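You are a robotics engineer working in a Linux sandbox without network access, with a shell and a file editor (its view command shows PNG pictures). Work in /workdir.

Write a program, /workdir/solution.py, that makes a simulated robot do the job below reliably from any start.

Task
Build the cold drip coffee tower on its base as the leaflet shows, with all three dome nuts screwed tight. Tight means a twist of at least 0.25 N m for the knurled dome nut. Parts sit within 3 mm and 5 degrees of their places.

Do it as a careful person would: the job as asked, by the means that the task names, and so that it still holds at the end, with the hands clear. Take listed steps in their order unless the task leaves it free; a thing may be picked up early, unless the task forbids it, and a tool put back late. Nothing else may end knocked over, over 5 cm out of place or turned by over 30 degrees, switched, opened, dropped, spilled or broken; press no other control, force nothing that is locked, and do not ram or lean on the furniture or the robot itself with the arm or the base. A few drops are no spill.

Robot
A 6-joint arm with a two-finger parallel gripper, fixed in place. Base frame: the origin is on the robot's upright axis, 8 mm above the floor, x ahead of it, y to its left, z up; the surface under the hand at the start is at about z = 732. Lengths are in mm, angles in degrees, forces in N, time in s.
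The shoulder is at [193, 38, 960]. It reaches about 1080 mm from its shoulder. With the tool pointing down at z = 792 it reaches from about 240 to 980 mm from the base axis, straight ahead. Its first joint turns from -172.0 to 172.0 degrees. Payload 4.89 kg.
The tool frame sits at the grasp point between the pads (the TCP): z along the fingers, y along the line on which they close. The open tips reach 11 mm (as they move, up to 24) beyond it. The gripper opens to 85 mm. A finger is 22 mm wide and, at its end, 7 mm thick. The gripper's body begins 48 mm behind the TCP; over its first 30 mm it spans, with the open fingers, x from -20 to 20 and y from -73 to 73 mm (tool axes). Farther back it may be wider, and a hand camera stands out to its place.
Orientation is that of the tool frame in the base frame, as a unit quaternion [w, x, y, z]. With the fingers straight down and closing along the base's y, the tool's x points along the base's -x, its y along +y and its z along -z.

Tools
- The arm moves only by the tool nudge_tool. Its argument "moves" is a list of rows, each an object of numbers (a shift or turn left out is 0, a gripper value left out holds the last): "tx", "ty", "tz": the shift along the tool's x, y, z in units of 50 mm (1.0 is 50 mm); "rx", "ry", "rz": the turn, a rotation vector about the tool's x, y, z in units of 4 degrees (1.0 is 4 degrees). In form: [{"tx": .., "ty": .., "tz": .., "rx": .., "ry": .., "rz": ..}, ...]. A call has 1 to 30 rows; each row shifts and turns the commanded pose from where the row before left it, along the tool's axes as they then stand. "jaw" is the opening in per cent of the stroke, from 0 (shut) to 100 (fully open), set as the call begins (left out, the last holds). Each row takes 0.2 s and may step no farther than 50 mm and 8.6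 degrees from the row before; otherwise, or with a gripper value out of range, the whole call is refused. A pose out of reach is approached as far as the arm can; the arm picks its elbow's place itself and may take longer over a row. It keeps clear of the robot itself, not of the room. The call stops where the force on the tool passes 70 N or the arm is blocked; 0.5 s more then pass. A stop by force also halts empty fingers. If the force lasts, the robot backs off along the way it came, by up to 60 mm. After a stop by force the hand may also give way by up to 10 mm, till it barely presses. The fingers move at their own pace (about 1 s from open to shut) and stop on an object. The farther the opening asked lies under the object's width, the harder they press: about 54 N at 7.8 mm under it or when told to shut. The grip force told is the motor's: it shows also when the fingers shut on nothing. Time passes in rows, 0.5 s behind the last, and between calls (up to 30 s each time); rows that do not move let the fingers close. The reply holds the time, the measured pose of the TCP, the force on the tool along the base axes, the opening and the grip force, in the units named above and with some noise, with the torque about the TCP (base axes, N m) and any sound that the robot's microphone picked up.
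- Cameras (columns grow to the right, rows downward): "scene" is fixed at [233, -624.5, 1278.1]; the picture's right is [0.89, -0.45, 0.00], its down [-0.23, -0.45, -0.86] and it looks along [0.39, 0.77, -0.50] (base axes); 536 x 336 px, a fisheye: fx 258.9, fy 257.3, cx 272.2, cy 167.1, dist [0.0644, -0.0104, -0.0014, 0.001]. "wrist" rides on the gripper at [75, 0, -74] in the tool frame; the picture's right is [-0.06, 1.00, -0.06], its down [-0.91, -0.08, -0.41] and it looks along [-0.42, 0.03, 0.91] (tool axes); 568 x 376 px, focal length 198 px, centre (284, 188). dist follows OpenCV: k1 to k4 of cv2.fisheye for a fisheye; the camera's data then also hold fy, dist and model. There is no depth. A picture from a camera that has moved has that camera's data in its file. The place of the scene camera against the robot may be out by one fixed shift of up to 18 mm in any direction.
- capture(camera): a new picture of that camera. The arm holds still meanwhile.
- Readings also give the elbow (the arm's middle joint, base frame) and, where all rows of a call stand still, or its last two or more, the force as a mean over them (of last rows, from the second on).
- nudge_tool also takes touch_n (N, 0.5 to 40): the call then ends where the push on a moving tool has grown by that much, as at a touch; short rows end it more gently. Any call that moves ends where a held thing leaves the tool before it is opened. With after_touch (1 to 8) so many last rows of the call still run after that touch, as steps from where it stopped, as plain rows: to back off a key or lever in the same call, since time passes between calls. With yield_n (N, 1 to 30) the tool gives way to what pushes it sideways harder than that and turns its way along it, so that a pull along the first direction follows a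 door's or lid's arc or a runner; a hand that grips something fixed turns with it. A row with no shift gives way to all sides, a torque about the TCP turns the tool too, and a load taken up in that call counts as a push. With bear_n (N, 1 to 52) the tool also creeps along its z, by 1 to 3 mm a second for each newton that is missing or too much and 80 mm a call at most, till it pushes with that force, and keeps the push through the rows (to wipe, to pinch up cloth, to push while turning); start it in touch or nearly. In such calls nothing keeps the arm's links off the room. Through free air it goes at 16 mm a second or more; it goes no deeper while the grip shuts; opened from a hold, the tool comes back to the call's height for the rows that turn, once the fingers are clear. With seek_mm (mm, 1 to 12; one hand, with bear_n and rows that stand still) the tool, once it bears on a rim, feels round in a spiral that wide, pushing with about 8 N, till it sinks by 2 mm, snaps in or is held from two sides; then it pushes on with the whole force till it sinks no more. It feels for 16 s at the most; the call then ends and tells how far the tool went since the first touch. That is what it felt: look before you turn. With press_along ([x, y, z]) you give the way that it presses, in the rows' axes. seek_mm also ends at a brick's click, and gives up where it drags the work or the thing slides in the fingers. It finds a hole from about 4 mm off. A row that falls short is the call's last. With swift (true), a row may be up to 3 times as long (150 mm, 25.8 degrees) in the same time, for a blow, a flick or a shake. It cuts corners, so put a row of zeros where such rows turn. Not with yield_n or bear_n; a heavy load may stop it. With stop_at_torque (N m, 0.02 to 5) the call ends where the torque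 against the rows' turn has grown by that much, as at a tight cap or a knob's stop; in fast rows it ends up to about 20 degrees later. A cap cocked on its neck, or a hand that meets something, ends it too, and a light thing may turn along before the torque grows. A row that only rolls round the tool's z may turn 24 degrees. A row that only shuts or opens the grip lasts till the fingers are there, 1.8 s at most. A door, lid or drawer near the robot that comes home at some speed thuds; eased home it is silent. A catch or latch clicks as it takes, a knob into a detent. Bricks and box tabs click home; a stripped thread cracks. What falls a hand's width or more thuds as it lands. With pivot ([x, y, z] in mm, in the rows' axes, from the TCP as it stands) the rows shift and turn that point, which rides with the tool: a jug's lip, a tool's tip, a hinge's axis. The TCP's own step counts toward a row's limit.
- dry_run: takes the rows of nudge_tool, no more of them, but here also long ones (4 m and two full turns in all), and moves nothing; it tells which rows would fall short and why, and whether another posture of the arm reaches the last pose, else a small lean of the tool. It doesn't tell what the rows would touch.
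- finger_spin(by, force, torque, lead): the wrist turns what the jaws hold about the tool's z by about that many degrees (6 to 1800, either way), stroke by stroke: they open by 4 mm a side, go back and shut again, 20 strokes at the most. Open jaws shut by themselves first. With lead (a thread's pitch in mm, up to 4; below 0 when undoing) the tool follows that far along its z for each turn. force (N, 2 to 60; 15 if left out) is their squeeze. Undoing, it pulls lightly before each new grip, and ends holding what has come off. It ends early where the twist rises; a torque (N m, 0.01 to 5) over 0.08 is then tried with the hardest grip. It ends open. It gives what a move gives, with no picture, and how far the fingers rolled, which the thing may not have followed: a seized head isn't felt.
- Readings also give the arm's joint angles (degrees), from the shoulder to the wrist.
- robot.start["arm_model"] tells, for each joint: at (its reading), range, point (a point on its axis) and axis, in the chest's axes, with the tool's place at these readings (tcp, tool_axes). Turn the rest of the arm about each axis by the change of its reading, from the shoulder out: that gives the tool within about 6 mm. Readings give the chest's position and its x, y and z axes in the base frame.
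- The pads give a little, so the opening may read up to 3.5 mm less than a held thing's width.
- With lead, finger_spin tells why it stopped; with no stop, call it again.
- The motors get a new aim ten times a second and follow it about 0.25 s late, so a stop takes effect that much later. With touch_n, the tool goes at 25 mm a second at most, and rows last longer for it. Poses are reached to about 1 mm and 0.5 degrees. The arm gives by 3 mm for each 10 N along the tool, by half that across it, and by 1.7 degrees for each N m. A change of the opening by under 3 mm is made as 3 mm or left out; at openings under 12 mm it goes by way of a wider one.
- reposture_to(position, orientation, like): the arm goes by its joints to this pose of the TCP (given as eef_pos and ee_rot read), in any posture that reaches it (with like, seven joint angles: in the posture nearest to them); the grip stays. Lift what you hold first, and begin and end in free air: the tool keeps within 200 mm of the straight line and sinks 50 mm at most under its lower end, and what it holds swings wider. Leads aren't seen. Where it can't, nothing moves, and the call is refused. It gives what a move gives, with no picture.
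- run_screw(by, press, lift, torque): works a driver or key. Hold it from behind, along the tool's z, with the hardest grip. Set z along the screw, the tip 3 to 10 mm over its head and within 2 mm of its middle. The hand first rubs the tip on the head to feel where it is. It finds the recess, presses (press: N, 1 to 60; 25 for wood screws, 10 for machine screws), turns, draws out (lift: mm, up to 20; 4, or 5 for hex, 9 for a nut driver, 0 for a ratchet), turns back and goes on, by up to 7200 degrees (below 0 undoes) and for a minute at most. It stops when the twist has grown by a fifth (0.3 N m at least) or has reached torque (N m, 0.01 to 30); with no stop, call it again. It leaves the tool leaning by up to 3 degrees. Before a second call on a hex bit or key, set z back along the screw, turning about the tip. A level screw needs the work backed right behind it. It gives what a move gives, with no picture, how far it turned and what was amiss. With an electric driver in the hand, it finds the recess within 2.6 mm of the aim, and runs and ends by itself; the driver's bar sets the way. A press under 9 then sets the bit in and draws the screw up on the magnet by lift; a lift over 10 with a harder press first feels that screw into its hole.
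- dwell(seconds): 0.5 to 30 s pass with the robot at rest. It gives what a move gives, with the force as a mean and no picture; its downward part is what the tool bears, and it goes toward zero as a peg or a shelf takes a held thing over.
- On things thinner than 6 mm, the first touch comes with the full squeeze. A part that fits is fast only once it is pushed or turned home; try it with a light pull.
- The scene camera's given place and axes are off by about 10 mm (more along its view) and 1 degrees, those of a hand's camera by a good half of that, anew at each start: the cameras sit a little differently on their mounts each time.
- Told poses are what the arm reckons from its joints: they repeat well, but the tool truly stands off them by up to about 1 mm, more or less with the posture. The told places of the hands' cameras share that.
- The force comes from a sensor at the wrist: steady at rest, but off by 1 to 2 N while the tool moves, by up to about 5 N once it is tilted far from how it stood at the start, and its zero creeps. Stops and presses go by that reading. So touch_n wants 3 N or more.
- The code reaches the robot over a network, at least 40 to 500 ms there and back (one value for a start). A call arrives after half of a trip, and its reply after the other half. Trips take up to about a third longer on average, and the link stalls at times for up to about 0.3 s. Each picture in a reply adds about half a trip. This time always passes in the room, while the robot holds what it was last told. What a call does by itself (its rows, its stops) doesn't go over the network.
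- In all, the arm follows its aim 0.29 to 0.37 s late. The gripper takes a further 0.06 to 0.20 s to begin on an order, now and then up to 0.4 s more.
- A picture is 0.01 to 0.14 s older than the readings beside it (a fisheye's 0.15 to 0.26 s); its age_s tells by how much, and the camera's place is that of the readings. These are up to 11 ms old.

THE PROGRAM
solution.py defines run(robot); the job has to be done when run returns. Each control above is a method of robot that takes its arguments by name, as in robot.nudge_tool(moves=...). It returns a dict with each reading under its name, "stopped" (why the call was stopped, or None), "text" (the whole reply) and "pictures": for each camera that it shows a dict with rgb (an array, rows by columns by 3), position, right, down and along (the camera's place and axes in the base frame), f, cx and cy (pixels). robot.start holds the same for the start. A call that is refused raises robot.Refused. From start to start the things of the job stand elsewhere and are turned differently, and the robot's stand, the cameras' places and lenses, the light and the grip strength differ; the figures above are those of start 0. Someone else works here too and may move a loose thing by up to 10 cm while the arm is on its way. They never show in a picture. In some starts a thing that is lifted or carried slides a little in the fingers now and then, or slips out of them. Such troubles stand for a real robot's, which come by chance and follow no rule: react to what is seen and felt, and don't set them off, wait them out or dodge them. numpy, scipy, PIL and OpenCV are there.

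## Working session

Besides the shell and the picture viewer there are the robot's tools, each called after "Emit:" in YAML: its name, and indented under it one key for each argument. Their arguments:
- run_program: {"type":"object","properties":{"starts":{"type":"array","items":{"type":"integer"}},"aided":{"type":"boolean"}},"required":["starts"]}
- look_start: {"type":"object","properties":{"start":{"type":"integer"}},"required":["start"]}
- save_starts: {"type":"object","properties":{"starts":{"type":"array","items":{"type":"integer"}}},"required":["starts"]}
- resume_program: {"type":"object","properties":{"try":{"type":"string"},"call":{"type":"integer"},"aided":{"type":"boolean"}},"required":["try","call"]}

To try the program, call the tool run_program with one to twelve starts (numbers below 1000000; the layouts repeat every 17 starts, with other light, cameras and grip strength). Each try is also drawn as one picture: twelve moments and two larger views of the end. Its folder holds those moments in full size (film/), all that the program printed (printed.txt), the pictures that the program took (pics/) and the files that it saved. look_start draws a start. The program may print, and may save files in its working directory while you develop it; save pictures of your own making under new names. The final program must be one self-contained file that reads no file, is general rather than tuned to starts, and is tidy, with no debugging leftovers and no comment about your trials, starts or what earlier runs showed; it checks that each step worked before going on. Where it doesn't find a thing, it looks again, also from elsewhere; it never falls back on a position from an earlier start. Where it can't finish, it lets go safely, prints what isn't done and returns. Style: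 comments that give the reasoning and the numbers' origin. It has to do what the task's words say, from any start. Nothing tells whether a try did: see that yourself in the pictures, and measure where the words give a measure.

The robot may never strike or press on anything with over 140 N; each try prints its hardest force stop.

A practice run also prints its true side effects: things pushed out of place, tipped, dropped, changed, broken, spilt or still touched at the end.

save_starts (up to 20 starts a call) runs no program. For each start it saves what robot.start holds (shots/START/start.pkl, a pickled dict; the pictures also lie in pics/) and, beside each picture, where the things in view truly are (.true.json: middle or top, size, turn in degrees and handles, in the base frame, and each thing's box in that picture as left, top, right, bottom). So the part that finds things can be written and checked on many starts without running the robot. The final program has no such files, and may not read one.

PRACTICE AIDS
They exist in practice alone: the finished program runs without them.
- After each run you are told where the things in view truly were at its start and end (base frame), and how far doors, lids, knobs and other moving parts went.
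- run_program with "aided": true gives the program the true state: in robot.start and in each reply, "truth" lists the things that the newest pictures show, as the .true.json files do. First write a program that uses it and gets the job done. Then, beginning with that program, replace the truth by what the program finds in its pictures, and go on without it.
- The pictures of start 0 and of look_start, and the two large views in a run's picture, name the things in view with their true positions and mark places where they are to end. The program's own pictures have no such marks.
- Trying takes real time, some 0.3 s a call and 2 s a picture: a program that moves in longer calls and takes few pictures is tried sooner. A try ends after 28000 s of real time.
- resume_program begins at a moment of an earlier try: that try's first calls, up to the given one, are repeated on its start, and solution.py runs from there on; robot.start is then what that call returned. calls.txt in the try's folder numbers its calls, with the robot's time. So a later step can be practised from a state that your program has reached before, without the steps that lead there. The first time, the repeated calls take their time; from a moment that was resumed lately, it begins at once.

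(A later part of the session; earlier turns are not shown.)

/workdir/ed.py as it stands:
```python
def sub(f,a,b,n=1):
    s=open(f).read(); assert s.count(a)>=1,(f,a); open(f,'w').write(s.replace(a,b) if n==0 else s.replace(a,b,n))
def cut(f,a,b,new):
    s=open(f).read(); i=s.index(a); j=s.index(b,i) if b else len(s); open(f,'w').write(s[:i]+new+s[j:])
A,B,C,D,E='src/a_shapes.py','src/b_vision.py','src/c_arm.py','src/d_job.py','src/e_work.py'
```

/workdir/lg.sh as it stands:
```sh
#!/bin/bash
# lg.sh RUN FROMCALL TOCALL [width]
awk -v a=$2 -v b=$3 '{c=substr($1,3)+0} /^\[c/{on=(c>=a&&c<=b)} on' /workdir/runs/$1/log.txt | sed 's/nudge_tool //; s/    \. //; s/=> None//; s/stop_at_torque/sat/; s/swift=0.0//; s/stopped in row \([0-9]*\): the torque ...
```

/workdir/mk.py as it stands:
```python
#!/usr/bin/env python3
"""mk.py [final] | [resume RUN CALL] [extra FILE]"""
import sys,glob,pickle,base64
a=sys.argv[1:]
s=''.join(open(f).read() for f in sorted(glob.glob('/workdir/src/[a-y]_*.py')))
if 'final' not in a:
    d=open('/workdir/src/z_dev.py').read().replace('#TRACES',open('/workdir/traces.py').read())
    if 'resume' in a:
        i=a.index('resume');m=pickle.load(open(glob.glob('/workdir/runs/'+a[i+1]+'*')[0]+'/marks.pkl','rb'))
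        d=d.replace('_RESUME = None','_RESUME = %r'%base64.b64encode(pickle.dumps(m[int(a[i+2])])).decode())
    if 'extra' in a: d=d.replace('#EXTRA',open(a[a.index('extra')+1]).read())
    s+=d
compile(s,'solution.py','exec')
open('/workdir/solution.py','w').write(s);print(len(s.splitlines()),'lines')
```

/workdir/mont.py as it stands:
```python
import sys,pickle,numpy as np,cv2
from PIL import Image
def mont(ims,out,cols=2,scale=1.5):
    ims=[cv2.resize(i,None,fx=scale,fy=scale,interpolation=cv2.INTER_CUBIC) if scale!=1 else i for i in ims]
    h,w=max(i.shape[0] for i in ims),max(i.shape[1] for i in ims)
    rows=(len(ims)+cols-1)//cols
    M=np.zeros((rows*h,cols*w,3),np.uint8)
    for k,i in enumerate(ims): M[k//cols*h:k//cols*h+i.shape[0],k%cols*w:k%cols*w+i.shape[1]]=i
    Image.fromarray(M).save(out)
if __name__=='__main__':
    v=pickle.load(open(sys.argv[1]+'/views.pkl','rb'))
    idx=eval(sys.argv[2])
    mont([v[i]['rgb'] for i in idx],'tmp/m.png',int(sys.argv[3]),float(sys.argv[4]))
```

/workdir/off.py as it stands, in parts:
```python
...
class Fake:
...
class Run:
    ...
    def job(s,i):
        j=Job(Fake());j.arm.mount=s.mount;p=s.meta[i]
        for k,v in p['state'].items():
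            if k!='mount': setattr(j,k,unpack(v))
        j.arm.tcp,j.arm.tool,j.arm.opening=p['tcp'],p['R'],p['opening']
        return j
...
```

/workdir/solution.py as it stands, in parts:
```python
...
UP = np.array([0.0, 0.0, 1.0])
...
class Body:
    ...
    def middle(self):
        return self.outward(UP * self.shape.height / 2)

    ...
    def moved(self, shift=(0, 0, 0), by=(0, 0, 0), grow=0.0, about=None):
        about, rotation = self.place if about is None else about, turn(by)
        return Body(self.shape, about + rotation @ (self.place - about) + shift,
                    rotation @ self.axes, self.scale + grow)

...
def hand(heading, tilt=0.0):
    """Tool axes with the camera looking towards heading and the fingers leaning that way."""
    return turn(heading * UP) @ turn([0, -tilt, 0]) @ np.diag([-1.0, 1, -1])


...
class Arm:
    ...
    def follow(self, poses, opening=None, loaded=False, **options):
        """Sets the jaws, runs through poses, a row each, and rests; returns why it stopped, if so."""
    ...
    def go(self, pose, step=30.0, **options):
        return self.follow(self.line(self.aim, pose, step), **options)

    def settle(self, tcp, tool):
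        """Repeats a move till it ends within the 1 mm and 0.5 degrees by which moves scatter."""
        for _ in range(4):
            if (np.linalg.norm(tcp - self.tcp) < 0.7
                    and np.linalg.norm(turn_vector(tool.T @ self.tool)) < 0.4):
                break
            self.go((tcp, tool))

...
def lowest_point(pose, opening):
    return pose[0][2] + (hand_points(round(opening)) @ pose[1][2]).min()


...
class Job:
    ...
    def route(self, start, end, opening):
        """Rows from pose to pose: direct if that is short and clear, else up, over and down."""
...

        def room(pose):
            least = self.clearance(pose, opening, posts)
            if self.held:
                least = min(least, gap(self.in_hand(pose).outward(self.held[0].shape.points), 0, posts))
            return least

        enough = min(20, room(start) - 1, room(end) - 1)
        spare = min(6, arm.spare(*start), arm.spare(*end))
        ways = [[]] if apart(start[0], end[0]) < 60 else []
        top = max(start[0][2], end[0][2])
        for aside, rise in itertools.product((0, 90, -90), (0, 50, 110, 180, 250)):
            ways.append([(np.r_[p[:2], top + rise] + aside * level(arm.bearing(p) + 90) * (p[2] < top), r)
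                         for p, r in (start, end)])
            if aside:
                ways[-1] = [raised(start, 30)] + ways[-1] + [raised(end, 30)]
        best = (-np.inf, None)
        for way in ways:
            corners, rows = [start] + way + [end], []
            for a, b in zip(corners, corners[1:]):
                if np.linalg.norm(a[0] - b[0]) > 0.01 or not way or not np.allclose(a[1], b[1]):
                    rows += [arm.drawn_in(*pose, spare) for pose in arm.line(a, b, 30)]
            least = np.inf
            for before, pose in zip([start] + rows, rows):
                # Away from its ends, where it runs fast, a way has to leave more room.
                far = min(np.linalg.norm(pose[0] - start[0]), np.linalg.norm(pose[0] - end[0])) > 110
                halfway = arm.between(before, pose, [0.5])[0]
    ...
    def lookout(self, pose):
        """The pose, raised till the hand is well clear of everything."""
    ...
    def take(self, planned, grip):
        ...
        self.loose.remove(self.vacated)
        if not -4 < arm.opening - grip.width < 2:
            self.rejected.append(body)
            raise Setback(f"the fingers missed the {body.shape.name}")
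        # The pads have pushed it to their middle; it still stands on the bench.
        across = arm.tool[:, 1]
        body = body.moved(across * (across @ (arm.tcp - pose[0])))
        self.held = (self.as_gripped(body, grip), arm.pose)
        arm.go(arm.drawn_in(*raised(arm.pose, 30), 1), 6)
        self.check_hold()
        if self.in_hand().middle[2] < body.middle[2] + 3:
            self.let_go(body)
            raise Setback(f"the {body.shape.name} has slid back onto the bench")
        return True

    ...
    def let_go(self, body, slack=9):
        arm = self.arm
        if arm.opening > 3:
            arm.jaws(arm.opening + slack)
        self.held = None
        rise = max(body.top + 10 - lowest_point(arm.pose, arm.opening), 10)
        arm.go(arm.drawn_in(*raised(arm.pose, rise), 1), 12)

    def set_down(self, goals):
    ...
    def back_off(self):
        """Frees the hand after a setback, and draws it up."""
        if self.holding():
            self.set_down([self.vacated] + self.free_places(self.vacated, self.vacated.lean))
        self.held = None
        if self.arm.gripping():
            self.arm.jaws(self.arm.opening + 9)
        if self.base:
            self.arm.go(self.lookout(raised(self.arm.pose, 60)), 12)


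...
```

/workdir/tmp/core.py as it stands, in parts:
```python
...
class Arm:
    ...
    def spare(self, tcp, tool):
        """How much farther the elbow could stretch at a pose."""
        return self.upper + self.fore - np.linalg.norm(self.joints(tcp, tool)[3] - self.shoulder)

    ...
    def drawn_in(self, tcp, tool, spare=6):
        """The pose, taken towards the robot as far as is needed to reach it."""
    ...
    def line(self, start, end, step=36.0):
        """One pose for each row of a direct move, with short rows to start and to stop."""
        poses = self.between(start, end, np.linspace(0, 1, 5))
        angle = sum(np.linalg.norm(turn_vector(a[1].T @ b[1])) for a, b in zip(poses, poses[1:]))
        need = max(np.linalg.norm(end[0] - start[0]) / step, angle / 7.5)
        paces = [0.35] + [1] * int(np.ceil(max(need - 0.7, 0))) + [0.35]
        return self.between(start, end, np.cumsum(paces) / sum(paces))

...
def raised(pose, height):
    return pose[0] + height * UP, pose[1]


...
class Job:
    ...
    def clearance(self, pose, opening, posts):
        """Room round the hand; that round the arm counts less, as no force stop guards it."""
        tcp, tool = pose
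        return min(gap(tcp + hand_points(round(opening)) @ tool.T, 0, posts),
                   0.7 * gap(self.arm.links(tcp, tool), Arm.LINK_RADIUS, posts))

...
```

```bash
cd /workdir && cp tmp/final_049.py solution.py; grep -n '!!' runs/051_start77123/log.txt | head -3; n=$(grep -m1 '!!' runs/051_start77123/log.txt | sed 's/^\[c\([0-9]*\).*/\1/'); ./lg.sh 051_start77123 $((n-8)) $((n+2)) 200; grep -A3 "find_parts" runs/051_start77123/log.txt | cut -c1-120 | head -20; grep "plan \|take " runs/051_start77123/log.txt | cut -c1-120 | sed -n 14,28p
```

```text
75:[c65 p27 t152] !! on_tower Setback: no clear way
76:[c65 p27 t152] !! add_part Setback: no clear way
129:[c110 p48 t254] !! locate Setback: the shelf is not where it was seen
[c57 p25 t138] moves=17 -> [928.2 -137.1 1017.1] F [-0.3 0.1 -0.9] T [-0.01 -0.06 0.0] o 55.9 80.7 
[c58 p26 t138] check_hold => view flask@[ 928.68 -137.59 974.87] lean0.1 err[-0.3 0.4 0.9] tilt0 m0.23 intool [ 0.8 -0.5 42.2]
[c58 p26 t138] recheck_base => True base@[ 965.31 -143.53 741.53] lean0.0 yaw106.61 err[-0.7 -0.5 0.5] tilt0 m0.80
[c59 p26 t142] moves=13 -> [965.3 -143.2 813.9] F [0.0 0.2 -0.4] T [-0.02 -0.01 0.01] o 55.9 80.1 
[c60 p27 t142] check_hold => view flask@[ 965.88 -143.36 771.52] lean0.2 err[-0.1 -0.4 0.5] tilt0 m0.59 intool [ 0.7 -0.2 42.4]
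[c60 p27 t142] recheck_base => True base@[ 965.61 -143.18 741.3 ] lean0.0 yaw106.55 err[-0.4 -0.2 0.3] tilt0 m0.87
[c61 p27 t144] moves=3 -> [965.5 -143.0 807.9] F [0.2 0.2 -0.8] T [-0.02 0.02 0.02] o 55.9 80.7 
[c62 p27 t147] moves=9 touch_n=5.0 -> [965.0 -143.0 799.7] F [0.0 0.3 -1.0] T [-0.04 0.0 0.02] o 55.9 80.7 
[c63 p27 t149] moves=8 touch_n=5.0 -> [965.3 -143.7 798.2] F [0.0 0.4 0.3] T [-0.08 -0.03 0.01] o 55.9 81.3 TOUCH 7
[c63 p27 t149] lower => 0.25 
[c63 p27 t149] insert (-13.55 [0. 0. 0.] 5) => 0.25 
[c63 p27 t149] put => True 
[c64 p27 t150] moves=2 jaw=76.26 -> [964.8 -142.7 798.1] F [-0.3 0.1 0.1] T [0.0 -0.05 0.0] o 64.7 0.0 
[c65 p27 t152] moves=7 -> [965.1 -142.5 851.4] F [0.0 0.0 -0.4] T [0.0 0.0 -0.01] o 64.7 0.1 
[c65 p27 t152] !! on_tower Setback: no clear way
[c65 p27 t152] !! add_part Setback: no clear way
[c66 p27 t156] moves=14 -> [934.2 -136.0 982.0] F [0.1 0.0 -0.5] T [0.0 0.01 -0.01] o 64.7 0.0 
[c66 p27 t156] back_off 
[c67 p27 t162] moves=25 -> [438.0 -328.4 1042.9] F [0.3 0.3 -0.2] T [-0.02 0.05 0.0] o 64.7 0.0 
[c42 p20 t77] find_parts  => None 
  shelf@[1091.51  -22.22  741.56] lean0.0 yaw40.00 err[-1.3  0.5  0.6] tilt0
  shelf@[944.51 105.78 741.56] lean0.0 yaw88.00 err[-0.1 -0.9  0.6] tilt0
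  pillar@[ 747.51 -121.22  741.56] lean0.0 err[ 0.5 -0.2  0.6] tilt0
--
[c105 p46 t237] find_parts  => None 
  shelf@[1091.51  -22.22  741.56] lean0.0 yaw40.00 err[-1.3  0.5  0.6] tilt0
  shelf@[944.51 105.78 741.56] lean0.0 yaw88.00 err[-0.1 -0.9  0.6] tilt0
  pillar@[ 747.51 -121.22  741.56] lean0.0 err[ 0.5 -0.2  0.6] tilt0
--
[c150 p67 t340] find_parts  => None 
  shelf@[1091.51  -22.22  741.56] lean0.0 yaw40.00 err[-1.3  0.5  0.6] tilt0
  pillar@[ 747.51 -121.22  741.56] lean0.0 err[ 0.5 -0.2  0.6] tilt0
  pillar@[905.51 -12.22 741.56] lean0.0 err[-0.5 -0.2  0.6] tilt0
[c241 p98 t527] take  => True grip(h14 t8 w47.9)
[c258 p102 t560] plan  => (19.93, grip(h-15 t26 w22.4), -5.60) 
[c258 p102 t560] plan  => (19.96, grip(h-1 t26 w22.4), -5.60) 
[c258 p102 t560] plan  => (19.96, grip(h12 t26 w22.4), -5.60) 
[c273 p107 t590] take  => True grip(h-15 t26 w22.4)
[c290 p112 t624] plan  => (16.04, grip(h-1 t8 w22.4), -5.81) 
[c290 p112 t624] plan  => (16.04, grip(h12 t8 w22.4), -5.81) 
[c302 p117 t648] take  => True grip(h12 t8 w22.4)
[c316 p121 t678] plan  => (15.60, grip(h-1 t6 w22.4), -15.71) 
[c328 p126 t702] take  => True grip(h-1 t6 w22.4)
[c345 p130 t735] plan  => (26.52, grip(h-12 t18 w24.5), -67.75) 
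[c357 p135 t761] take  => True grip(h-12 t18 w24.5)
[c386 p142 t837] plan  => (13.40, grip(h-21 t0 w24.9), -21.26) 
[c386 p142 t837] plan  => (18.40, grip(h-87 t18 w24.9), -21.26) 
[c386 p142 t837] plan  => (17.86, grip(h13 t22 w24.9), -21.26) 
```

```bash
cd /workdir && cat > t78.py <<'EOF'
from off import *
r=Run('051_start77123');j=r.job(27);a=j.arm
Fake.start=Fake.start
tool=a.tool;j.held=None;a.opening=64.7
start=(np.array([965.1,-142.5,851.4]),tool)
posts=j.posts()
print('spare',a.spare(*start),'tilt',np.degrees(np.arccos(-tool[2,2])))
for h in range(-50,200,10):
    p=raised(start,h);q=a.drawn_in(*p,6);q1=a.drawn_in(*p,1)
    print(h,round(a.spare(*p),1),round(j.clearance(p,64.7,posts),1),round(j.clearance(q,64.7,posts),1),round(j.clearance(q1,64.7,posts),1))
print([round(j.clearance(p,64.7,posts),1) for p in a.line(start,(np.array([934.2,-136,982]),tool),12)])
EOF
python3 t78.py
```

```text
spare 7.8558533710264555 tilt 1.833548682393156
-50 14.4 2.9 2.9 2.9
-40 13.3 2.9 2.9 2.9
-30 12.1 2.9 2.9 2.9
-20 10.8 2.9 2.9 2.9
-10 9.4 9.4 9.4 9.4
0 7.9 9.6 9.6 9.6
10 6.2 9.8 9.8 9.8
20 4.4 13.3 11.6 13.3
30 2.5 13.5 9.9 13.5
40 0.5 13.5 8.1 13.1
50 -1.7 13.5 6.3 11.4
60 -3.9 13.5 4.4 9.5
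70 -6.3 13.5 2.3 7.2
80 -8.8 15.8 9.6 11.3
90 -11.4 22.7 9.7 13.2
100 -14.1 23.7 8.4 11.3
110 -17.0 24.0 7.5 9.6
120 -19.9 25.3 12.5 13.1
130 -22.9 28.0 19.7 19.9
140 -26.1 28.0 27.8 27.9
150 -29.4 28.0 28.0 28.0
160 -32.7 28.0 28.0 28.0
170 -36.2 28.0 28.0 28.0
180 -39.8 28.0 28.0 28.0
190 -43.4 28.0 28.0 28.0
[np.float64(10.5), np.float64(9.6), np.float64(7.1), np.float64(4.7), np.float64(2.5), np.float64(0.1), np.float64(1.5), np.float64(8.8), np.float64(8.2), np.float64(7.9), np.float64(10.2), np.float64(18.6), np.float64(21.3)]
```

```bash
cd /workdir && cat > e5.py <<'EOF'
from ed import *
sub(C,'''    def settle(self, tcp, tool):''','''    def rise(self, height, step):
        """Goes straight up for as long as the arm reaches, and then along the edge of its reach."""
        way = self.line(self.aim, (self.tcp + height * UP, self.tool), step)
        return self.follow([self.drawn_in(*pose, 2) for pose in way])

    def settle(self, tcp, tool):''')
sub(E,"        arm.go(arm.drawn_in(*raised(arm.pose, 30), 1), 6)\n","        arm.rise(30, 6)\n")
sub(E,'''        rise = max(body.top + 10 - lowest_point(arm.pose, arm.opening), 10)
        arm.go(arm.drawn_in(*raised(arm.pose, rise), 1), 12)
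''','''        arm.rise(max(body.top + 10 - lowest_point(arm.pose, arm.opening), 10), 12)
''')
sub(E,"            self.arm.go(self.lookout(raised(self.arm.pose, 60)), 12)","            self.arm.rise(self.lookout(raised(self.arm.pose, 60))[0][2] - self.arm.tcp[2], 12)")
sub(D,'''        spare = min(6, arm.spare(*start), arm.spare(*end))
''','''        # The elbow is stretched to its last 2 mm only where that keeps the hand off the tower.
        spares = [min(spare, arm.spare(*start), arm.spare(*end)) for spare in (6, 2)]
''')
sub(D,"        for way in ways:\n            corners","        for spare, way in itertools.product(spares, ways):\n            corners")
EOF
python3 e5.py && cat >> t78.py <<'EOF'
goal=j.goal()[0].moved(12*UP);top=np.r_[goal.middle[:2],goal.top];t=hand(-13.55+80)
for s in (80,-80):
    t=hand(-13.55+s);end=j.lookout((top+20*UP-24*t[:,2],t));rows=j.route(start,end,64.7)
    print([round(float(j.clearance(p,64.7,posts)),1) for p in rows])
EOF
python3 t78.py | tail -2; ./mk.py final && python3 chk.py solution.py; diff tmp/final_049.py solution.py; cp solution.py tmp/final_052.py
```

```text
[9.7, 12.9, 7.8, 12.6, 10.0, 28.0, 28.0, 28.0, 28.0, 28.0, 28.0, 28.0, 28.0, 28.0, 28.0, 28.0, 28.0, 28.0, 28.0, 28.0, 28.0, 28.0, 28.0, 22.5, 19.3]
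[9.7, 12.9, 7.8, 12.6, 10.0, 28.0, 28.0, 28.0, 28.0, 28.0, 28.0, 28.0, 28.0, 28.0, 28.0, 28.0, 28.0, 28.0, 28.0, 28.0, 28.0, 28.0, 28.0, 22.8, 19.6]
1954 lines
undefined self in top
unused globals {'run'}
unused members set()
792a793,797
>     def rise(self, height, step):
>         """Goes straight up for as long as the arm reaches, and then along the edge of its reach."""
>         way = self.line(self.aim, (self.tcp + height * UP, self.tool), step)
>         return self.follow([self.drawn_in(*pose, 2) for pose in way])
> 
1020c1025,1026
<         spare = min(6, arm.spare(*start), arm.spare(*end))
---
>         # The elbow is stretched to its last 2 mm only where that keeps the hand off the tower.
>         spares = [min(spare, arm.spare(*start), arm.spare(*end)) for spare in (6, 2)]
1029c1035
<         for way in ways:
---
>         for spare, way in itertools.product(spares, ways):
1553c1559
<         arm.go(arm.drawn_in(*raised(arm.pose, 30), 1), 6)
---
>         arm.rise(30, 6)
1625,1626c1631
<         rise = max(body.top + 10 - lowest_point(arm.pose, arm.opening), 10)
<         arm.go(arm.drawn_in(*raised(arm.pose, rise), 1), 12)
---
>         arm.rise(max(body.top + 10 - lowest_point(arm.pose, arm.opening), 10), 12)
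1928c1933
<             self.arm.go(self.lookout(raised(self.arm.pose, 60)), 12)
---
>             self.arm.rise(self.lookout(raised(self.arm.pose, 60))[0][2] - self.arm.tcp[2], 12)
```

```bash
cd /workdir && cmp solution.py tmp/final_052.py && echo "final in place" && python3 -c "import solution" && ls runs | tail -3
```

```text
final in place
050_start987654
051_start250004
051_start77123
```

Emit:
run_program:
  starts: [77123,249,250,251,252,253,254,255,256,257,258]

```text
start 77123: the program ran to its end; ended at 1257 s after 551 calls; force stops 0; side effects: none; picture: runs/052_start77123/film.png
truly, at the start (base frame, mm): drip flask middle [795.0, -220.0, 774.0], turned 17.0 degrees; tower shelf middle [1077.0, -17.0, 747.0], turned 70.0 degrees; tower shelf middle [959.0, 98.0, 747.0], turned -121.0 degrees; coffee cylinder middle [881.0, -321.0, 769.0], turned 131.0 degrees; ceramic filter middle [699.0, -77.0, 778.0], turned -69.0 degrees; drip spreader middle [648.0, -221.0, 750.0], turned -119.0 degrees; tower pillar middle [889.0, 181.0, 771.0], turned 61.0 degrees; tower pillar middle [747.0, -121.0, 771.0], turned 162.0 degrees; tower pillar middle [906.0, -12.0, 771.0], turned 37.0 degrees; water vessel middle [683.0, -333.0, 779.0], turned -118.0 degrees; tower lid middle [830.0, 56.0, 755.0], turned 177.0 degrees; knurled dome nut middle [680.0, -179.0, 752.0], turned -143.0 degrees; knurled dome nut middle [826.0, -99.0, 752.0], turned -89.0 degrees; knurled dome nut middle [1031.0, 219.0, 752.0], turned -139.0 degrees
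truly, at the end (base frame, mm): drip flask middle [824.0, -215.0, 789.0], turned 1.0 degrees; tower shelf middle [825.0, -199.0, 928.0], turned -3.0 degrees; tower shelf middle [838.0, -225.0, 855.0], turned -122.0 degrees; coffee cylinder middle [824.0, -216.0, 855.0], turned 170.0 degrees; drip spreader middle [825.0, -216.0, 887.0], turned -166.0 degrees; tower pillar middle [827.0, -148.0, 892.0], turned 26.0 degrees; tower pillar middle [881.0, -251.0, 892.0], turned 156.0 degrees; tower pillar middle [765.0, -246.0, 892.0], turned 7.0 degrees; water vessel middle [825.0, -215.0, 959.0], turned -107.0 degrees; tower lid middle [825.0, -215.0, 1005.0], turned 150.0 degrees; knurled dome nut middle [881.0, -251.0, 946.0], turned -128.0 degrees; knurled dome nut middle [764.0, -247.0, 946.0], turned -19.0 degrees; knurled dome nut middle [826.0, -148.0, 946.0], turned -152.0 degrees; tower base middle [824.0, -215.0, 845.0], turned -122.0 degrees; drip tower leaflet middle [1151.0, -266.0, 876.0], turned -126.0 degrees
The tower is built.

start 249: the program ran to its end; ended at 1334 s after 599 calls; force stops 0; side effects: none; picture: runs/052_start249/film.png
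truly, at the start (base frame, mm): drip flask middle [795.0, -220.0, 774.0], turned 17.0 degrees; tower shelf middle [1077.0, -17.0, 747.0], turned 70.0 degrees; tower shelf middle [959.0, 98.0, 747.0], turned -121.0 degrees; coffee cylinder middle [881.0, -321.0, 769.0], turned 131.0 degrees; ceramic filter middle [699.0, -77.0, 778.0], turned -69.0 degrees; drip spreader middle [648.0, -221.0, 750.0], turned -119.0 degrees; tower pillar middle [889.0, 180.0, 771.0], turned 61.0 degrees; tower pillar middle [747.0, -122.0, 771.0], turned 162.0 degrees; tower pillar middle [906.0, -13.0, 771.0], turned 37.0 degrees; water vessel middle [683.0, -333.0, 779.0], turned -118.0 degrees; tower lid middle [830.0, 56.0, 755.0], turned 177.0 degrees; knurled dome nut middle [680.0, -179.0, 752.0], turned -143.0 degrees; knurled dome nut middle [826.0, -99.0, 752.0], turned -89.0 degrees; knurled dome nut middle [1031.0, 219.0, 752.0], turned -139.0 degrees
truly, at the end (base frame, mm): drip flask middle [831.0, -213.0, 789.0], turned 3.0 degrees; tower shelf middle [831.0, -197.0, 928.0], turned -1.0 degrees; tower shelf middle [845.0, -223.0, 855.0], turned -121.0 degrees; coffee cylinder middle [831.0, -213.0, 855.0], turned 171.0 degrees; drip spreader middle [831.0, -213.0, 887.0], turned -122.0 degrees; tower pillar middle [832.0, -146.0, 892.0], turned 27.0 degrees; tower pillar middle [887.0, -249.0, 892.0], turned 146.0 degrees; tower pillar middle [771.0, -247.0, 892.0], turned 7.0 degrees; water vessel middle [831.0, -214.0, 959.0], turned -106.0 degrees; tower lid middle [830.0, -213.0, 1005.0], turned 151.0 degrees; knurled dome nut middle [888.0, -249.0, 946.0], turned -129.0 degrees; knurled dome nut middle [771.0, -247.0, 946.0], turned -20.0 degrees; knurled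 dome nut middle [832.0, -147.0, 946.0], turned -149.0 degrees; tower base middle [830.0, -214.0, 845.0], turned -121.0 degrees; drip tower leaflet middle [1151.0, -266.0, 876.0], turned -126.0 degrees
Setback: the drip spreader is not where it was seen
The tower is built.

start 250: the program ran to its end; ended at 1315 s after 576 calls; force stops 0; side effects: none; picture: runs/052_start250/film.png
truly, at the start (base frame, mm): drip flask middle [793.0, 2.0, 769.0], turned -34.0 degrees; tower shelf middle [1069.0, 40.0, 744.0], turned -114.0 degrees; tower shelf middle [862.0, 119.0, 744.0], turned -120.0 degrees; coffee cylinder middle [767.0, -188.0, 764.0], turned 43.0 degrees; ceramic filter middle [563.0, -198.0, 773.0], turned -144.0 degrees; drip spreader middle [990.0, 183.0, 747.0], turned -160.0 degrees; tower pillar middle [923.0, 215.0, 766.0], turned 114.0 degrees; tower pillar middle [640.0, -115.0, 766.0], turned -35.0 degrees; tower pillar middle [743.0, 104.0, 766.0], turned -160.0 degrees; water vessel middle [659.0, -38.0, 773.0], turned -46.0 degrees; tower lid middle [677.0, -165.0, 751.0], turned 84.0 degrees; knurled dome nut middle [802.0, -256.0, 749.0], turned 80.0 degrees; knurled dome nut middle [921.0, 24.0, 749.0], turned -153.0 degrees; knurled dome nut middle [581.0, -101.0, 749.0], turned 166.0 degrees
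truly, at the end (base frame, mm): drip flask middle [856.0, -64.0, 782.0], turned -136.0 degrees; tower shelf middle [853.0, -77.0, 909.0], turned 162.0 degrees; tower shelf middle [853.0, -77.0, 842.0], turned 163.0 degrees; coffee cylinder middle [857.0, -63.0, 842.0], turned 16.0 degrees; drip spreader middle [857.0, -64.0, 871.0], turned 132.0 degrees; tower pillar middle [838.0, -121.0, 875.0], turned 21.0 degrees; tower pillar middle [815.0, -18.0, 875.0], turned -57.0 degrees; tower pillar middle [916.0, -49.0, 875.0], turned 129.0 degrees; water vessel middle [857.0, -63.0, 936.0], turned -44.0 degrees; tower lid middle [856.0, -63.0, 978.0], turned 97.0 degrees; knurled dome nut middle [916.0, -49.0, 925.0], turned 141.0 degrees; knurled dome nut middle [815.0, -18.0, 925.0], turned 41.0 degrees; knurled dome nut middle [838.0, -121.0, 925.0], turned -143.0 degrees; tower base middle [857.0, -63.0, 833.0], turned 163.0 degrees; drip tower leaflet middle [1104.0, -233.0, 873.0], turned -121.0 degrees
The tower is built.

start 251: the program ran to its end; ended at 1348 s after 628 calls; force stops 0; side effects: none; picture: runs/052_start251/film.png
truly, at the start (base frame, mm): drip flask middle [588.0, -459.0, 775.0], turned -102.0 degrees; tower shelf middle [868.0, -161.0, 748.0], turned 13.0 degrees; tower shelf middle [793.0, -2.0, 748.0], turned -146.0 degrees; coffee cylinder middle [613.0, -155.0, 770.0], turned -36.0 degrees; ceramic filter middle [459.0, -433.0, 779.0], turned 180.0 degrees; drip spreader middle [367.0, -252.0, 751.0], turned -107.0 degrees; tower pillar middle [601.0, -335.0, 772.0], turned 3.0 degrees; tower pillar middle [395.0, -382.0, 772.0], turned -125.0 degrees; tower pillar middle [670.0, -110.0, 772.0],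 turned 11.0 degrees; water vessel middle [504.0, -505.0, 779.0], turned 11.0 degrees; tower lid middle [527.0, -356.0, 756.0], turned 136.0 degrees; knurled dome nut middle [631.0, -87.0, 753.0], turned 71.0 degrees; knurled dome nut middle [486.0, -314.0, 753.0], turned -104.0 degrees; knurled dome nut middle [554.0, -233.0, 753.0], turned -10.0 degrees; filter cup middle [352.0, -438.0, 767.0], turned -145.0 degrees; tasting glass middle [343.0, -526.0, 781.0], turned 164.0 degrees
truly, at the end (base frame, mm): drip flask middle [714.0, -280.0, 789.0], turned -115.0 degrees; tower shelf middle [716.0, -263.0, 926.0], turned -4.0 degrees; tower shelf middle [728.0, -289.0, 854.0], turned -124.0 degrees; coffee cylinder middle [714.0, -280.0, 854.0], turned -49.0 degrees; ceramic filter middle [714.0, -280.0, 866.0], turned -162.0 degrees; drip spreader middle [715.0, -279.0, 885.0], turned -52.0 degrees; tower pillar middle [656.0, -308.0, 890.0], turned -15.0 degrees; tower pillar middle [720.0, -214.0, 890.0], turned -96.0 degrees; tower pillar middle [769.0, -317.0, 890.0], turned 2.0 degrees; water vessel middle [715.0, -280.0, 955.0], turned 40.0 degrees; tower lid middle [715.0, -280.0, 1001.0], turned 155.0 degrees; knurled dome nut middle [769.0, -317.0, 943.0], turned -171.0 degrees; knurled dome nut middle [655.0, -308.0, 943.0], turned 26.0 degrees; knurled dome nut middle [719.0, -214.0, 943.0], turned 116.0 degrees; tower base middle [715.0, -280.0, 844.0], turned -124.0 degrees; drip tower leaflet middle [808.0, -541.0, 882.0], turned -147.0 degrees
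Setback: the drip spreader is not where it was seen
The tower is built.

start 252: the program ran to its end; ended at 1429 s after 596 calls; force stops 0; side effects: none; picture: runs/052_start252/film.png
truly, at the start (base frame, mm): drip flask middle [812.0, -383.0, 768.0], turned -139.0 degrees; tower shelf middle [1105.0, 30.0, 741.0], turned 161.0 degrees; tower shelf middle [940.0, 152.0, 741.0], turned -136.0 degrees; coffee cylinder middle [529.0, -164.0, 763.0], turned -74.0 degrees; ceramic filter middle [780.0, -26.0, 772.0], turned 121.0 degrees; drip spreader middle [722.0, -344.0, 744.0], turned 55.0 degrees; tower pillar middle [733.0, -185.0, 765.0], turned 134.0 degrees; tower pillar middle [794.0, -271.0, 765.0], turned 17.0 degrees; tower pillar middle [793.0, 165.0, 765.0], turned -138.0 degrees; water vessel middle [837.0, -313.0, 772.0], turned -176.0 degrees; tower lid middle [649.0, -121.0, 749.0], turned -2.0 degrees; knurled dome nut middle [731.0, -92.0, 746.0], turned -14.0 degrees; knurled dome nut middle [803.0, 19.0, 746.0], turned 170.0 degrees; knurled dome nut middle [729.0, -273.0, 746.0], turned 40.0 degrees; filter cup middle [569.0, -341.0, 761.0], turned -129.0 degrees; filter plate middle [454.0, -465.0, 744.0], turned -153.0 degrees
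truly, at the end (base frame, mm): drip flask middle [847.0, -146.0, 781.0], turned -89.0 degrees; tower shelf middle [860.0, -154.0, 915.0], turned -122.0 degrees; tower shelf middle [861.0, -154.0, 845.0], turned -122.0 degrees; coffee cylinder middle [848.0, -146.0, 845.0], turned -76.0 degrees; ceramic filter middle [848.0, -146.0, 857.0], turned 121.0 degrees; drip spreader middle [848.0, -146.0, 875.0], turned 61.0 degrees; tower pillar middle [849.0, -81.0, 880.0], turned 158.0 degrees; tower pillar middle [789.0, -176.0, 880.0], turned 40.0 degrees; water vessel middle [846.0, -145.0, 944.0], turned -166.0 degrees; tower lid middle [846.0, -145.0, 989.0], turned 2.0 degrees; knurled dome nut middle [902.0, -180.0, 932.0], turned -176.0 degrees; knurled dome nut middle [790.0, -176.0, 932.0], turned -7.0 degrees; knurled dome nut middle [849.0, -81.0, 932.0], turned -97.0 degrees; tower base middle [847.0, -146.0, 835.0], turned -122.0 degrees; drip tower leaflet middle [1082.0, -323.0, 859.0], turned -123.0 degrees
Setback: stopped on the way: stopped in row 15: the held thing left the tool; the commanded pose is now the measured one
The tower is built.

start 253: the program ran to its end; ended at 1354 s after 594 calls; force stops 0; side effects: none; picture: runs/052_start253/film.png
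truly, at the start (base frame, mm): drip flask middle [707.0, -221.0, 772.0], turned 138.0 degrees; tower shelf middle [1072.0, 71.0, 743.0], turned -39.0 degrees; tower shelf middle [923.0, 172.0, 743.0], turned -115.0 degrees; coffee cylinder middle [905.0, -357.0, 767.0], turned 128.0 degrees; ceramic filter middle [882.0, 40.0, 777.0], turned 174.0 degrees; drip spreader middle [799.0, -174.0, 746.0], turned -70.0 degrees; tower pillar middle [804.0, 64.0, 769.0], turned 68.0 degrees; tower pillar middle [690.0, -13.0, 769.0], turned -38.0 degrees; tower pillar middle [611.0, -88.0, 769.0], turned -162.0 degrees; water vessel middle [829.0, -259.0, 777.0], turned -37.0 degrees; tower lid middle [662.0, -143.0, 752.0], turned 50.0 degrees; knurled dome nut middle [1062.0, -85.0, 749.0], turned 134.0 degrees; knurled dome nut middle [595.0, -181.0, 749.0], turned 82.0 degrees; knurled dome nut middle [784.0, -11.0, 749.0], turned 20.0 degrees; filter lid middle [525.0, -255.0, 751.0], turned -154.0 degrees; filter cup middle [556.0, -357.0, 762.0], turned -95.0 degrees
truly, at the end (base frame, mm): drip flask middle [830.0, -213.0, 787.0], turned 130.0 degrees; tower shelf middle [844.0, -222.0, 936.0], turned -122.0 degrees; tower shelf middle [813.0, -222.0, 858.0], turned 118.0 degrees; coffee cylinder middle [829.0, -213.0, 858.0], turned 60.0 degrees; drip spreader middle [830.0, -213.0, 891.0], turned -89.0 degrees; tower pillar middle [832.0, -142.0, 897.0], turned 20.0 degrees; tower pillar middle [766.0, -246.0, 897.0], turned 161.0 degrees; water vessel middle [829.0, -213.0, 967.0], turned -28.0 degrees; tower lid middle [829.0, -213.0, 1017.0], turned 56.0 degrees; knurled dome nut middle [832.0, -142.0, 954.0], turned 70.0 degrees; knurled dome nut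 middle [766.0, -247.0, 954.0], turned 49.0 degrees; knurled dome nut middle [889.0, -251.0, 954.0], turned -29.0 degrees; tower base middle [829.0, -213.0, 847.0], turned -122.0 degrees
The tower is built.

start 254: the program ran to its end; ended at 1631 s after 799 calls; force stops 0; side effects: none; picture: runs/052_start254/film.png
truly, at the start (base frame, mm): drip flask middle [821.0, -52.0, 766.0], turned -78.0 degrees; tower shelf middle [1075.0, -68.0, 739.0], turned 44.0 degrees; tower shelf middle [960.0, 111.0, 739.0], turned -114.0 degrees; coffee cylinder middle [797.0, -357.0, 761.0], turned 33.0 degrees; ceramic filter middle [860.0, 16.0, 770.0], turned 172.0 degrees; drip spreader middle [955.0, -38.0, 742.0], turned -179.0 degrees; tower pillar middle [691.0, -258.0, 763.0], turned -169.0 degrees; tower pillar middle [985.0, 20.0, 763.0], turned 110.0 degrees; tower pillar middle [882.0, -367.0, 763.0], turned 73.0 degrees; water vessel middle [679.0, -94.0, 770.0], turned 63.0 degrees; tower lid middle [839.0, -273.0, 747.0], turned -68.0 degrees; knurled dome nut middle [742.0, -177.0, 744.0], turned 55.0 degrees; knurled dome nut middle [619.0, -191.0, 744.0], turned -5.0 degrees; knurled dome nut middle [775.0, 56.0, 744.0], turned 73.0 degrees
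truly, at the end (base frame, mm): drip flask middle [867.0, -112.0, 780.0], turned -53.0 degrees; tower shelf middle [853.0, -101.0, 918.0], turned 51.0 degrees; tower shelf middle [863.0, -127.0, 845.0], turned 171.0 degrees; coffee cylinder middle [866.0, -111.0, 845.0], turned 30.0 degrees; drip spreader middle [866.0, -110.0, 877.0], turned -172.0 degrees; tower pillar middle [928.0, -88.0, 882.0], turned -124.0 degrees; tower pillar middle [855.0, -177.0, 882.0], turned 105.0 degrees; tower pillar middle [815.0, -69.0, 882.0], turned 100.0 degrees; water vessel middle [865.0, -111.0, 947.0], turned 67.0 degrees; tower lid middle [865.0, -110.0, 993.0], turned -54.0 degrees; knurled dome nut middle [855.0, -177.0, 935.0], turned 13.0 degrees; knurled dome nut middle [928.0, -88.0, 935.0], turned -40.0 degrees; knurled dome nut middle [814.0, -70.0, 935.0], turned 11.0 degrees; tower base middle [866.0, -112.0, 835.0], turned -69.0 degrees
Setback: the shelf is not where it was seen
Setback: the dome nut does not go in
The tower is built.

start 255: the program ran to its end; ended at 986 s after 465 calls; force stops 0; side effects: none; picture: runs/052_start255/film.png
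truly, at the start (base frame, mm): drip flask middle [621.0, -158.0, 764.0], turned 141.0 degrees; tower shelf middle [1107.0, 71.0, 738.0], turned 38.0 degrees; tower shelf middle [909.0, 152.0, 738.0], turned -104.0 degrees; coffee cylinder middle [784.0, -268.0, 760.0], turned -12.0 degrees; ceramic filter middle [631.0, -227.0, 768.0], turned -36.0 degrees; drip spreader middle [530.0, -141.0, 741.0], turned 33.0 degrees; tower pillar middle [762.0, 86.0, 761.0], turned 111.0 degrees; tower pillar middle [1049.0, 0.0, 761.0], turned -123.0 degrees; tower pillar middle [683.0, -266.0, 761.0], turned 42.0 degrees; water vessel middle [740.0, -191.0, 769.0], turned 141.0 degrees; tower lid middle [777.0, -15.0, 746.0], turned 120.0 degrees; knurled dome nut middle [694.0, 47.0, 743.0], turned -98.0 degrees; knurled dome nut middle [835.0, 226.0, 743.0], turned 14.0 degrees; knurled dome nut middle [658.0, 5.0, 743.0], turned -172.0 degrees
truly, at the end (base frame, mm): drip flask middle [921.0, -144.0, 778.0], turned 113.0 degrees; tower shelf middle [1107.0, 71.0, 738.0], turned 38.0 degrees; tower shelf middle [930.0, -157.0, 843.0], turned -139.0 degrees; coffee cylinder middle [919.0, -146.0, 843.0], turned 13.0 degrees; ceramic filter middle [919.0, -146.0, 855.0], turned -17.0 degrees; drip spreader middle [919.0, -146.0, 873.0], turned 71.0 degrees; tower pillar middle [871.0, -146.0, 756.0], turned -151.0 degrees; tower pillar middle [940.0, -83.0, 878.0], turned -101.0 degrees; tower pillar middle [962.0, -193.0, 878.0], turned 61.0 degrees; water vessel middle [740.0, -191.0, 769.0], turned 141.0 degrees; tower lid middle [777.0, -15.0, 746.0], turned 120.0 degrees; knurled dome nut middle [694.0, 47.0, 743.0], turned -98.0 degrees; knurled dome nut middle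 [835.0, 226.0, 743.0], turned 14.0 degrees; knurled dome nut middle [658.0, 5.0, 743.0], turned -172.0 degrees; tower base middle [920.0, -145.0, 833.0], turned -139.0 degrees; drip tower leaflet middle [1065.0, -300.0, 857.0], turned -139.0 degrees
Setback: stopped on the way: stopped in row 17: the held thing left the tool; the commanded pose is now the measured one
Setback: no pillar is to be seen
Setback: no pillar is to be seen
Setback: no pillar is to be seen
Setback: no pillar is to be seen
Setback: no pillar is to be seen
Setback: no pillar is to be seen
Not done: the pillar is not built in; the shelf is not built in; the dome nut is not built in; the dome nut is not built in; the dome nut is not built in; the water vessel is not built in; the lid is not built in

start 256: the program ran to its end; ended at 1315 s after 591 calls; force stops 0; side effects: none; picture: runs/052_start256/film.png
truly, at the start (base frame, mm): drip flask middle [735.0, -324.0, 773.0], turned 99.0 degrees; tower shelf middle [1001.0, 81.0, 747.0], turned 101.0 degrees; tower shelf middle [866.0, 122.0, 747.0], turned -134.0 degrees; coffee cylinder middle [652.0, -120.0, 769.0], turned -114.0 degrees; ceramic filter middle [550.0, -234.0, 777.0], turned 8.0 degrees; drip spreader middle [754.0, 52.0, 750.0], turned 68.0 degrees; tower pillar middle [830.0, 252.0, 771.0], turned 177.0 degrees; tower pillar middle [705.0, 41.0, 771.0], turned 158.0 degrees; tower pillar middle [796.0, -256.0, 771.0], turned 174.0 degrees; water vessel middle [602.0, -199.0, 778.0], turned -107.0 degrees; tower lid middle [509.0, -184.0, 755.0], turned 158.0 degrees; knurled dome nut middle [587.0, -53.0, 752.0], turned -12.0 degrees; knurled dome nut middle [513.0, -127.0, 752.0], turned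 -69.0 degrees; knurled dome nut middle [739.0, 158.0, 752.0], turned -9.0 degrees
truly, at the end (base frame, mm): drip flask middle [775.0, -128.0, 787.0], turned 104.0 degrees; tower shelf middle [773.0, -111.0, 919.0], turned 10.0 degrees; tower shelf middle [763.0, -138.0, 850.0], turned 130.0 degrees; coffee cylinder middle [776.0, -128.0, 850.0], turned -178.0 degrees; drip spreader middle [776.0, -128.0, 880.0], turned -6.0 degrees; tower pillar middle [726.0, -167.0, 885.0], turned 79.0 degrees; tower pillar middle [835.0, -149.0, 885.0], turned 90.0 degrees; tower pillar middle [764.0, -64.0, 885.0], turned 104.0 degrees; water vessel middle [775.0, -127.0, 948.0], turned -93.0 degrees; tower lid middle [774.0, -127.0, 992.0], turned 180.0 degrees; knurled dome nut middle [835.0, -149.0, 936.0], turned 168.0 degrees; knurled dome nut middle [764.0, -64.0, 936.0], turned -165.0 degrees; knurled dome nut middle [726.0, -168.0, 936.0], turned 167.0 degrees; tower base middle [775.0, -127.0, 840.0], turned 130.0 degrees; drip tower leaflet middle [1056.0, -257.0, 870.0], turned -129.0 degrees
The tower is built.

start 257: the program ran to its end; ended at 1371 s after 605 calls; force stops 0; side effects: none; picture: runs/052_start257/film.png
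truly, at the start (base frame, mm): drip flask middle [763.0, -20.0, 776.0], turned 105.0 degrees; tower shelf middle [982.0, 7.0, 748.0], turned -163.0 degrees; tower shelf middle [852.0, 163.0, 748.0], turned 129.0 degrees; coffee cylinder middle [676.0, -285.0, 770.0], turned 157.0 degrees; ceramic filter middle [676.0, -41.0, 780.0], turned -31.0 degrees; drip spreader middle [978.0, 182.0, 751.0], turned -156.0 degrees; tower pillar middle [788.0, -218.0, 773.0], turned -158.0 degrees; tower pillar middle [764.0, 54.0, 773.0], turned -117.0 degrees; tower pillar middle [689.0, 37.0, 773.0], turned -85.0 degrees; water vessel middle [624.0, -154.0, 780.0], turned -128.0 degrees; tower lid middle [526.0, -209.0, 756.0], turned -116.0 degrees; knurled dome nut middle [776.0, -304.0, 753.0], turned -20.0 degrees; knurled dome nut middle [823.0, 20.0, 753.0], turned -21.0 degrees; knurled dome nut middle [730.0, -84.0, 753.0], turned -144.0 degrees
truly, at the end (base frame, mm): drip flask middle [874.0, -108.0, 790.0], turned 74.0 degrees; tower shelf middle [880.0, -123.0, 931.0], turned -159.0 degrees; tower shelf middle [858.0, -105.0, 857.0], turned 82.0 degrees; coffee cylinder middle [874.0, -107.0, 857.0], turned -179.0 degrees; drip spreader middle [874.0, -107.0, 889.0], turned 175.0 degrees; tower pillar middle [806.0, -98.0, 894.0], turned -173.0 degrees; tower pillar middle [916.0, -54.0, 894.0], turned -145.0 degrees; tower pillar middle [899.0, -171.0, 894.0], turned -128.0 degrees; water vessel middle [875.0, -108.0, 962.0], turned -116.0 degrees; tower lid middle [875.0, -107.0, 1009.0], turned -96.0 degrees; knurled dome nut middle [899.0, -171.0, 949.0], turned -100.0 degrees; knurled dome nut middle [916.0, -54.0, 949.0], turned -112.0 degrees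; knurled dome nut middle [806.0, -98.0, 949.0], turned 135.0 degrees; tower base middle [874.0, -108.0, 847.0], turned -158.0 degrees; drip tower leaflet middle [1093.0, -246.0, 869.0], turned -140.0 degrees
Setback: the coffee cylinder is not where it was seen
The tower is built.

start 258: the program ran to its end; ended at 1216 s after 543 calls; force stops 0; side effects: none; picture: runs/052_start258/film.png
truly, at the start (base frame, mm): drip flask middle [697.0, -463.0, 770.0], turned -168.0 degrees; tower shelf middle [1015.0, -157.0, 743.0], turned 35.0 degrees; tower shelf middle [891.0, -72.0, 743.0], turned -165.0 degrees; coffee cylinder middle [598.0, -480.0, 765.0], turned 16.0 degrees; ceramic filter middle [873.0, -213.0, 774.0], turned 96.0 degrees; drip spreader middle [726.0, -124.0, 746.0], turned -60.0 degrees; tower pillar middle [670.0, -346.0, 767.0], turned -120.0 degrees; tower pillar middle [638.0, -264.0, 767.0], turned -86.0 degrees; tower pillar middle [583.0, -327.0, 767.0], turned -172.0 degrees; water vessel middle [545.0, -430.0, 774.0], turned -154.0 degrees; tower lid middle [468.0, -307.0, 751.0], turned 122.0 degrees; knurled dome nut middle [940.0, -305.0, 748.0], turned -135.0 degrees; knurled dome nut middle [601.0, -158.0, 748.0], turned 129.0 degrees; knurled dome nut middle [524.0, -270.0, 748.0], turned 14.0 degrees; filter plate middle [273.0, -557.0, 745.0], turned 166.0 degrees; filter press middle [231.0, -414.0, 757.0], turned 169.0 degrees
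truly, at the end (base frame, mm): drip flask middle [798.0, -351.0, 783.0], turned 149.0 degrees; tower shelf middle [783.0, -346.0, 918.0], turned 71.0 degrees; tower shelf middle [801.0, -367.0, 847.0], turned -169.0 degrees; coffee cylinder middle [798.0, -351.0, 847.0], turned 44.0 degrees; drip spreader middle [797.0, -352.0, 878.0], turned -64.0 degrees; tower pillar middle [736.0, -330.0, 883.0], turned -120.0 degrees; tower pillar middle [846.0, -308.0, 883.0], turned -74.0 degrees; tower pillar middle [809.0, -415.0, 883.0], turned -164.0 degrees; water vessel middle [798.0, -350.0, 947.0], turned -137.0 degrees; tower lid middle [798.0, -350.0, 992.0], turned 134.0 degrees; knurled dome nut middle [735.0, -329.0, 935.0], turned 139.0 degrees; knurled dome nut middle [809.0, -415.0, 935.0], turned 8.0 degrees; knurled dome nut middle [846.0, -308.0, 935.0], turned -116.0 degrees; tower base middle [797.0, -351.0, 837.0], turned -169.0 degrees; drip tower leaflet middle [987.0, -491.0, 876.0], turned -147.0 degrees
The tower is built.
```

```bash
cd /workdir && cmp solution.py tmp/final_052.py && echo same && wc solution.py && ls runs | grep ^052 && cat t75.py && echo ------- && cat t76.py && cat runs/052_start255/printed.txt
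```

```text
same
  1954  13325 103427 solution.py
052_start249
052_start250
052_start251
052_start252
052_start253
052_start254
052_start255
052_start256
052_start257
052_start258
052_start77123
import glob,cv2,numpy as np
from PIL import Image
from mont import mont
ims=[]
for d in sorted(glob.glob('runs/049_*')+glob.glob('runs/050_*')):
    F=sorted(glob.glob(d+'/pics/*_wrist.png'),key=lambda f:(len(f),f))
    P=open(d+'/printed.txt').read()
    k=-19-21*('vessel' in P or 'the lid' in P)
    im=np.array(Image.open(F[k]).convert('RGB'))[0:376,60:508].copy()
    cv2.putText(im,d[14:],(4,24),0,0.9,(255,0,0),2);ims.append(im)
mont(ims,'tmp/m.png',6,0.7)
-------
# finds, in each try, the first picture with the spreader on the tower, and crops it
from off import *
import json
from multiprocessing import Pool
ref={}
for d in glob.glob('runs/04[678]_start*'):
    r=Run(os.path.basename(d));ref[int(d[14:])%17]=r.job(40).first_base
def f(d):
    B=ref[int(d[14:])%17];S=Body(SPREADER,B.outward(134*UP),np.eye(3),B.scale)
    F=sorted(glob.glob(d+'/pics/*_wrist.png'),key=lambda f:(len(f),f))
    # the close views of the spreader: camera 20+24+74 mm over its top plus 12, looking from 75 mm aside
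    want=S.top+12+20+24+74;best=[]
    for i,fn in enumerate(F):
        p=json.load(open(fn[:-3]+'json'));e=np.array(p['position'])
        if i>55 and abs(e[2]-want)<32 and apart(e,S.place)<100: best.append((i,p))
    out=[]
    for i,p in best:
        p['rgb']=np.array(Image.open(F[i]).convert('RGB'));m=Mount();m.known=True
        v=View(p,m,np.array(p['position'])+[0,0,500],hand(0),85);v.free[:]=True
        b,s=slide(S,[v],12,1);out.append((s,i,v.pixels(b.middle),p['rgb']))
    s,i,u,im=max(out[:14],key=lambda o:o[0])
    u=np.clip(u.astype(int),60,[508,316]);im=cv2.resize(im[u[1]-60:u[1]+60,u[0]-60:u[0]+60],None,fx=2,fy=2,interpolation=cv2.INTER_CUBIC)
    cv2.putText(im,d[14:],(4,20),0,0.7,(255,0,0),2);return im
with Pool(4) as P: ims=P.map(f,sorted(glob.glob('runs/049_*')+glob.glob('runs/050_*')))
mont(ims,'tmp/m.png',6,1)
Setback: stopped on the way: stopped in row 17: the held thing left the tool; the commanded pose is now the measured one
Setback: no pillar is to be seen
Setback: no pillar is to be seen
Setback: no pillar is to be seen
Setback: no pillar is to be seen
Setback: no pillar is to be seen
Setback: no pillar is to be seen
Not done: the pillar is not built in; the shelf is not built in; the dome nut is not built in; the dome nut is not built in; the dome nut is not built in; the water vessel is not built in; the lid is not built in
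```

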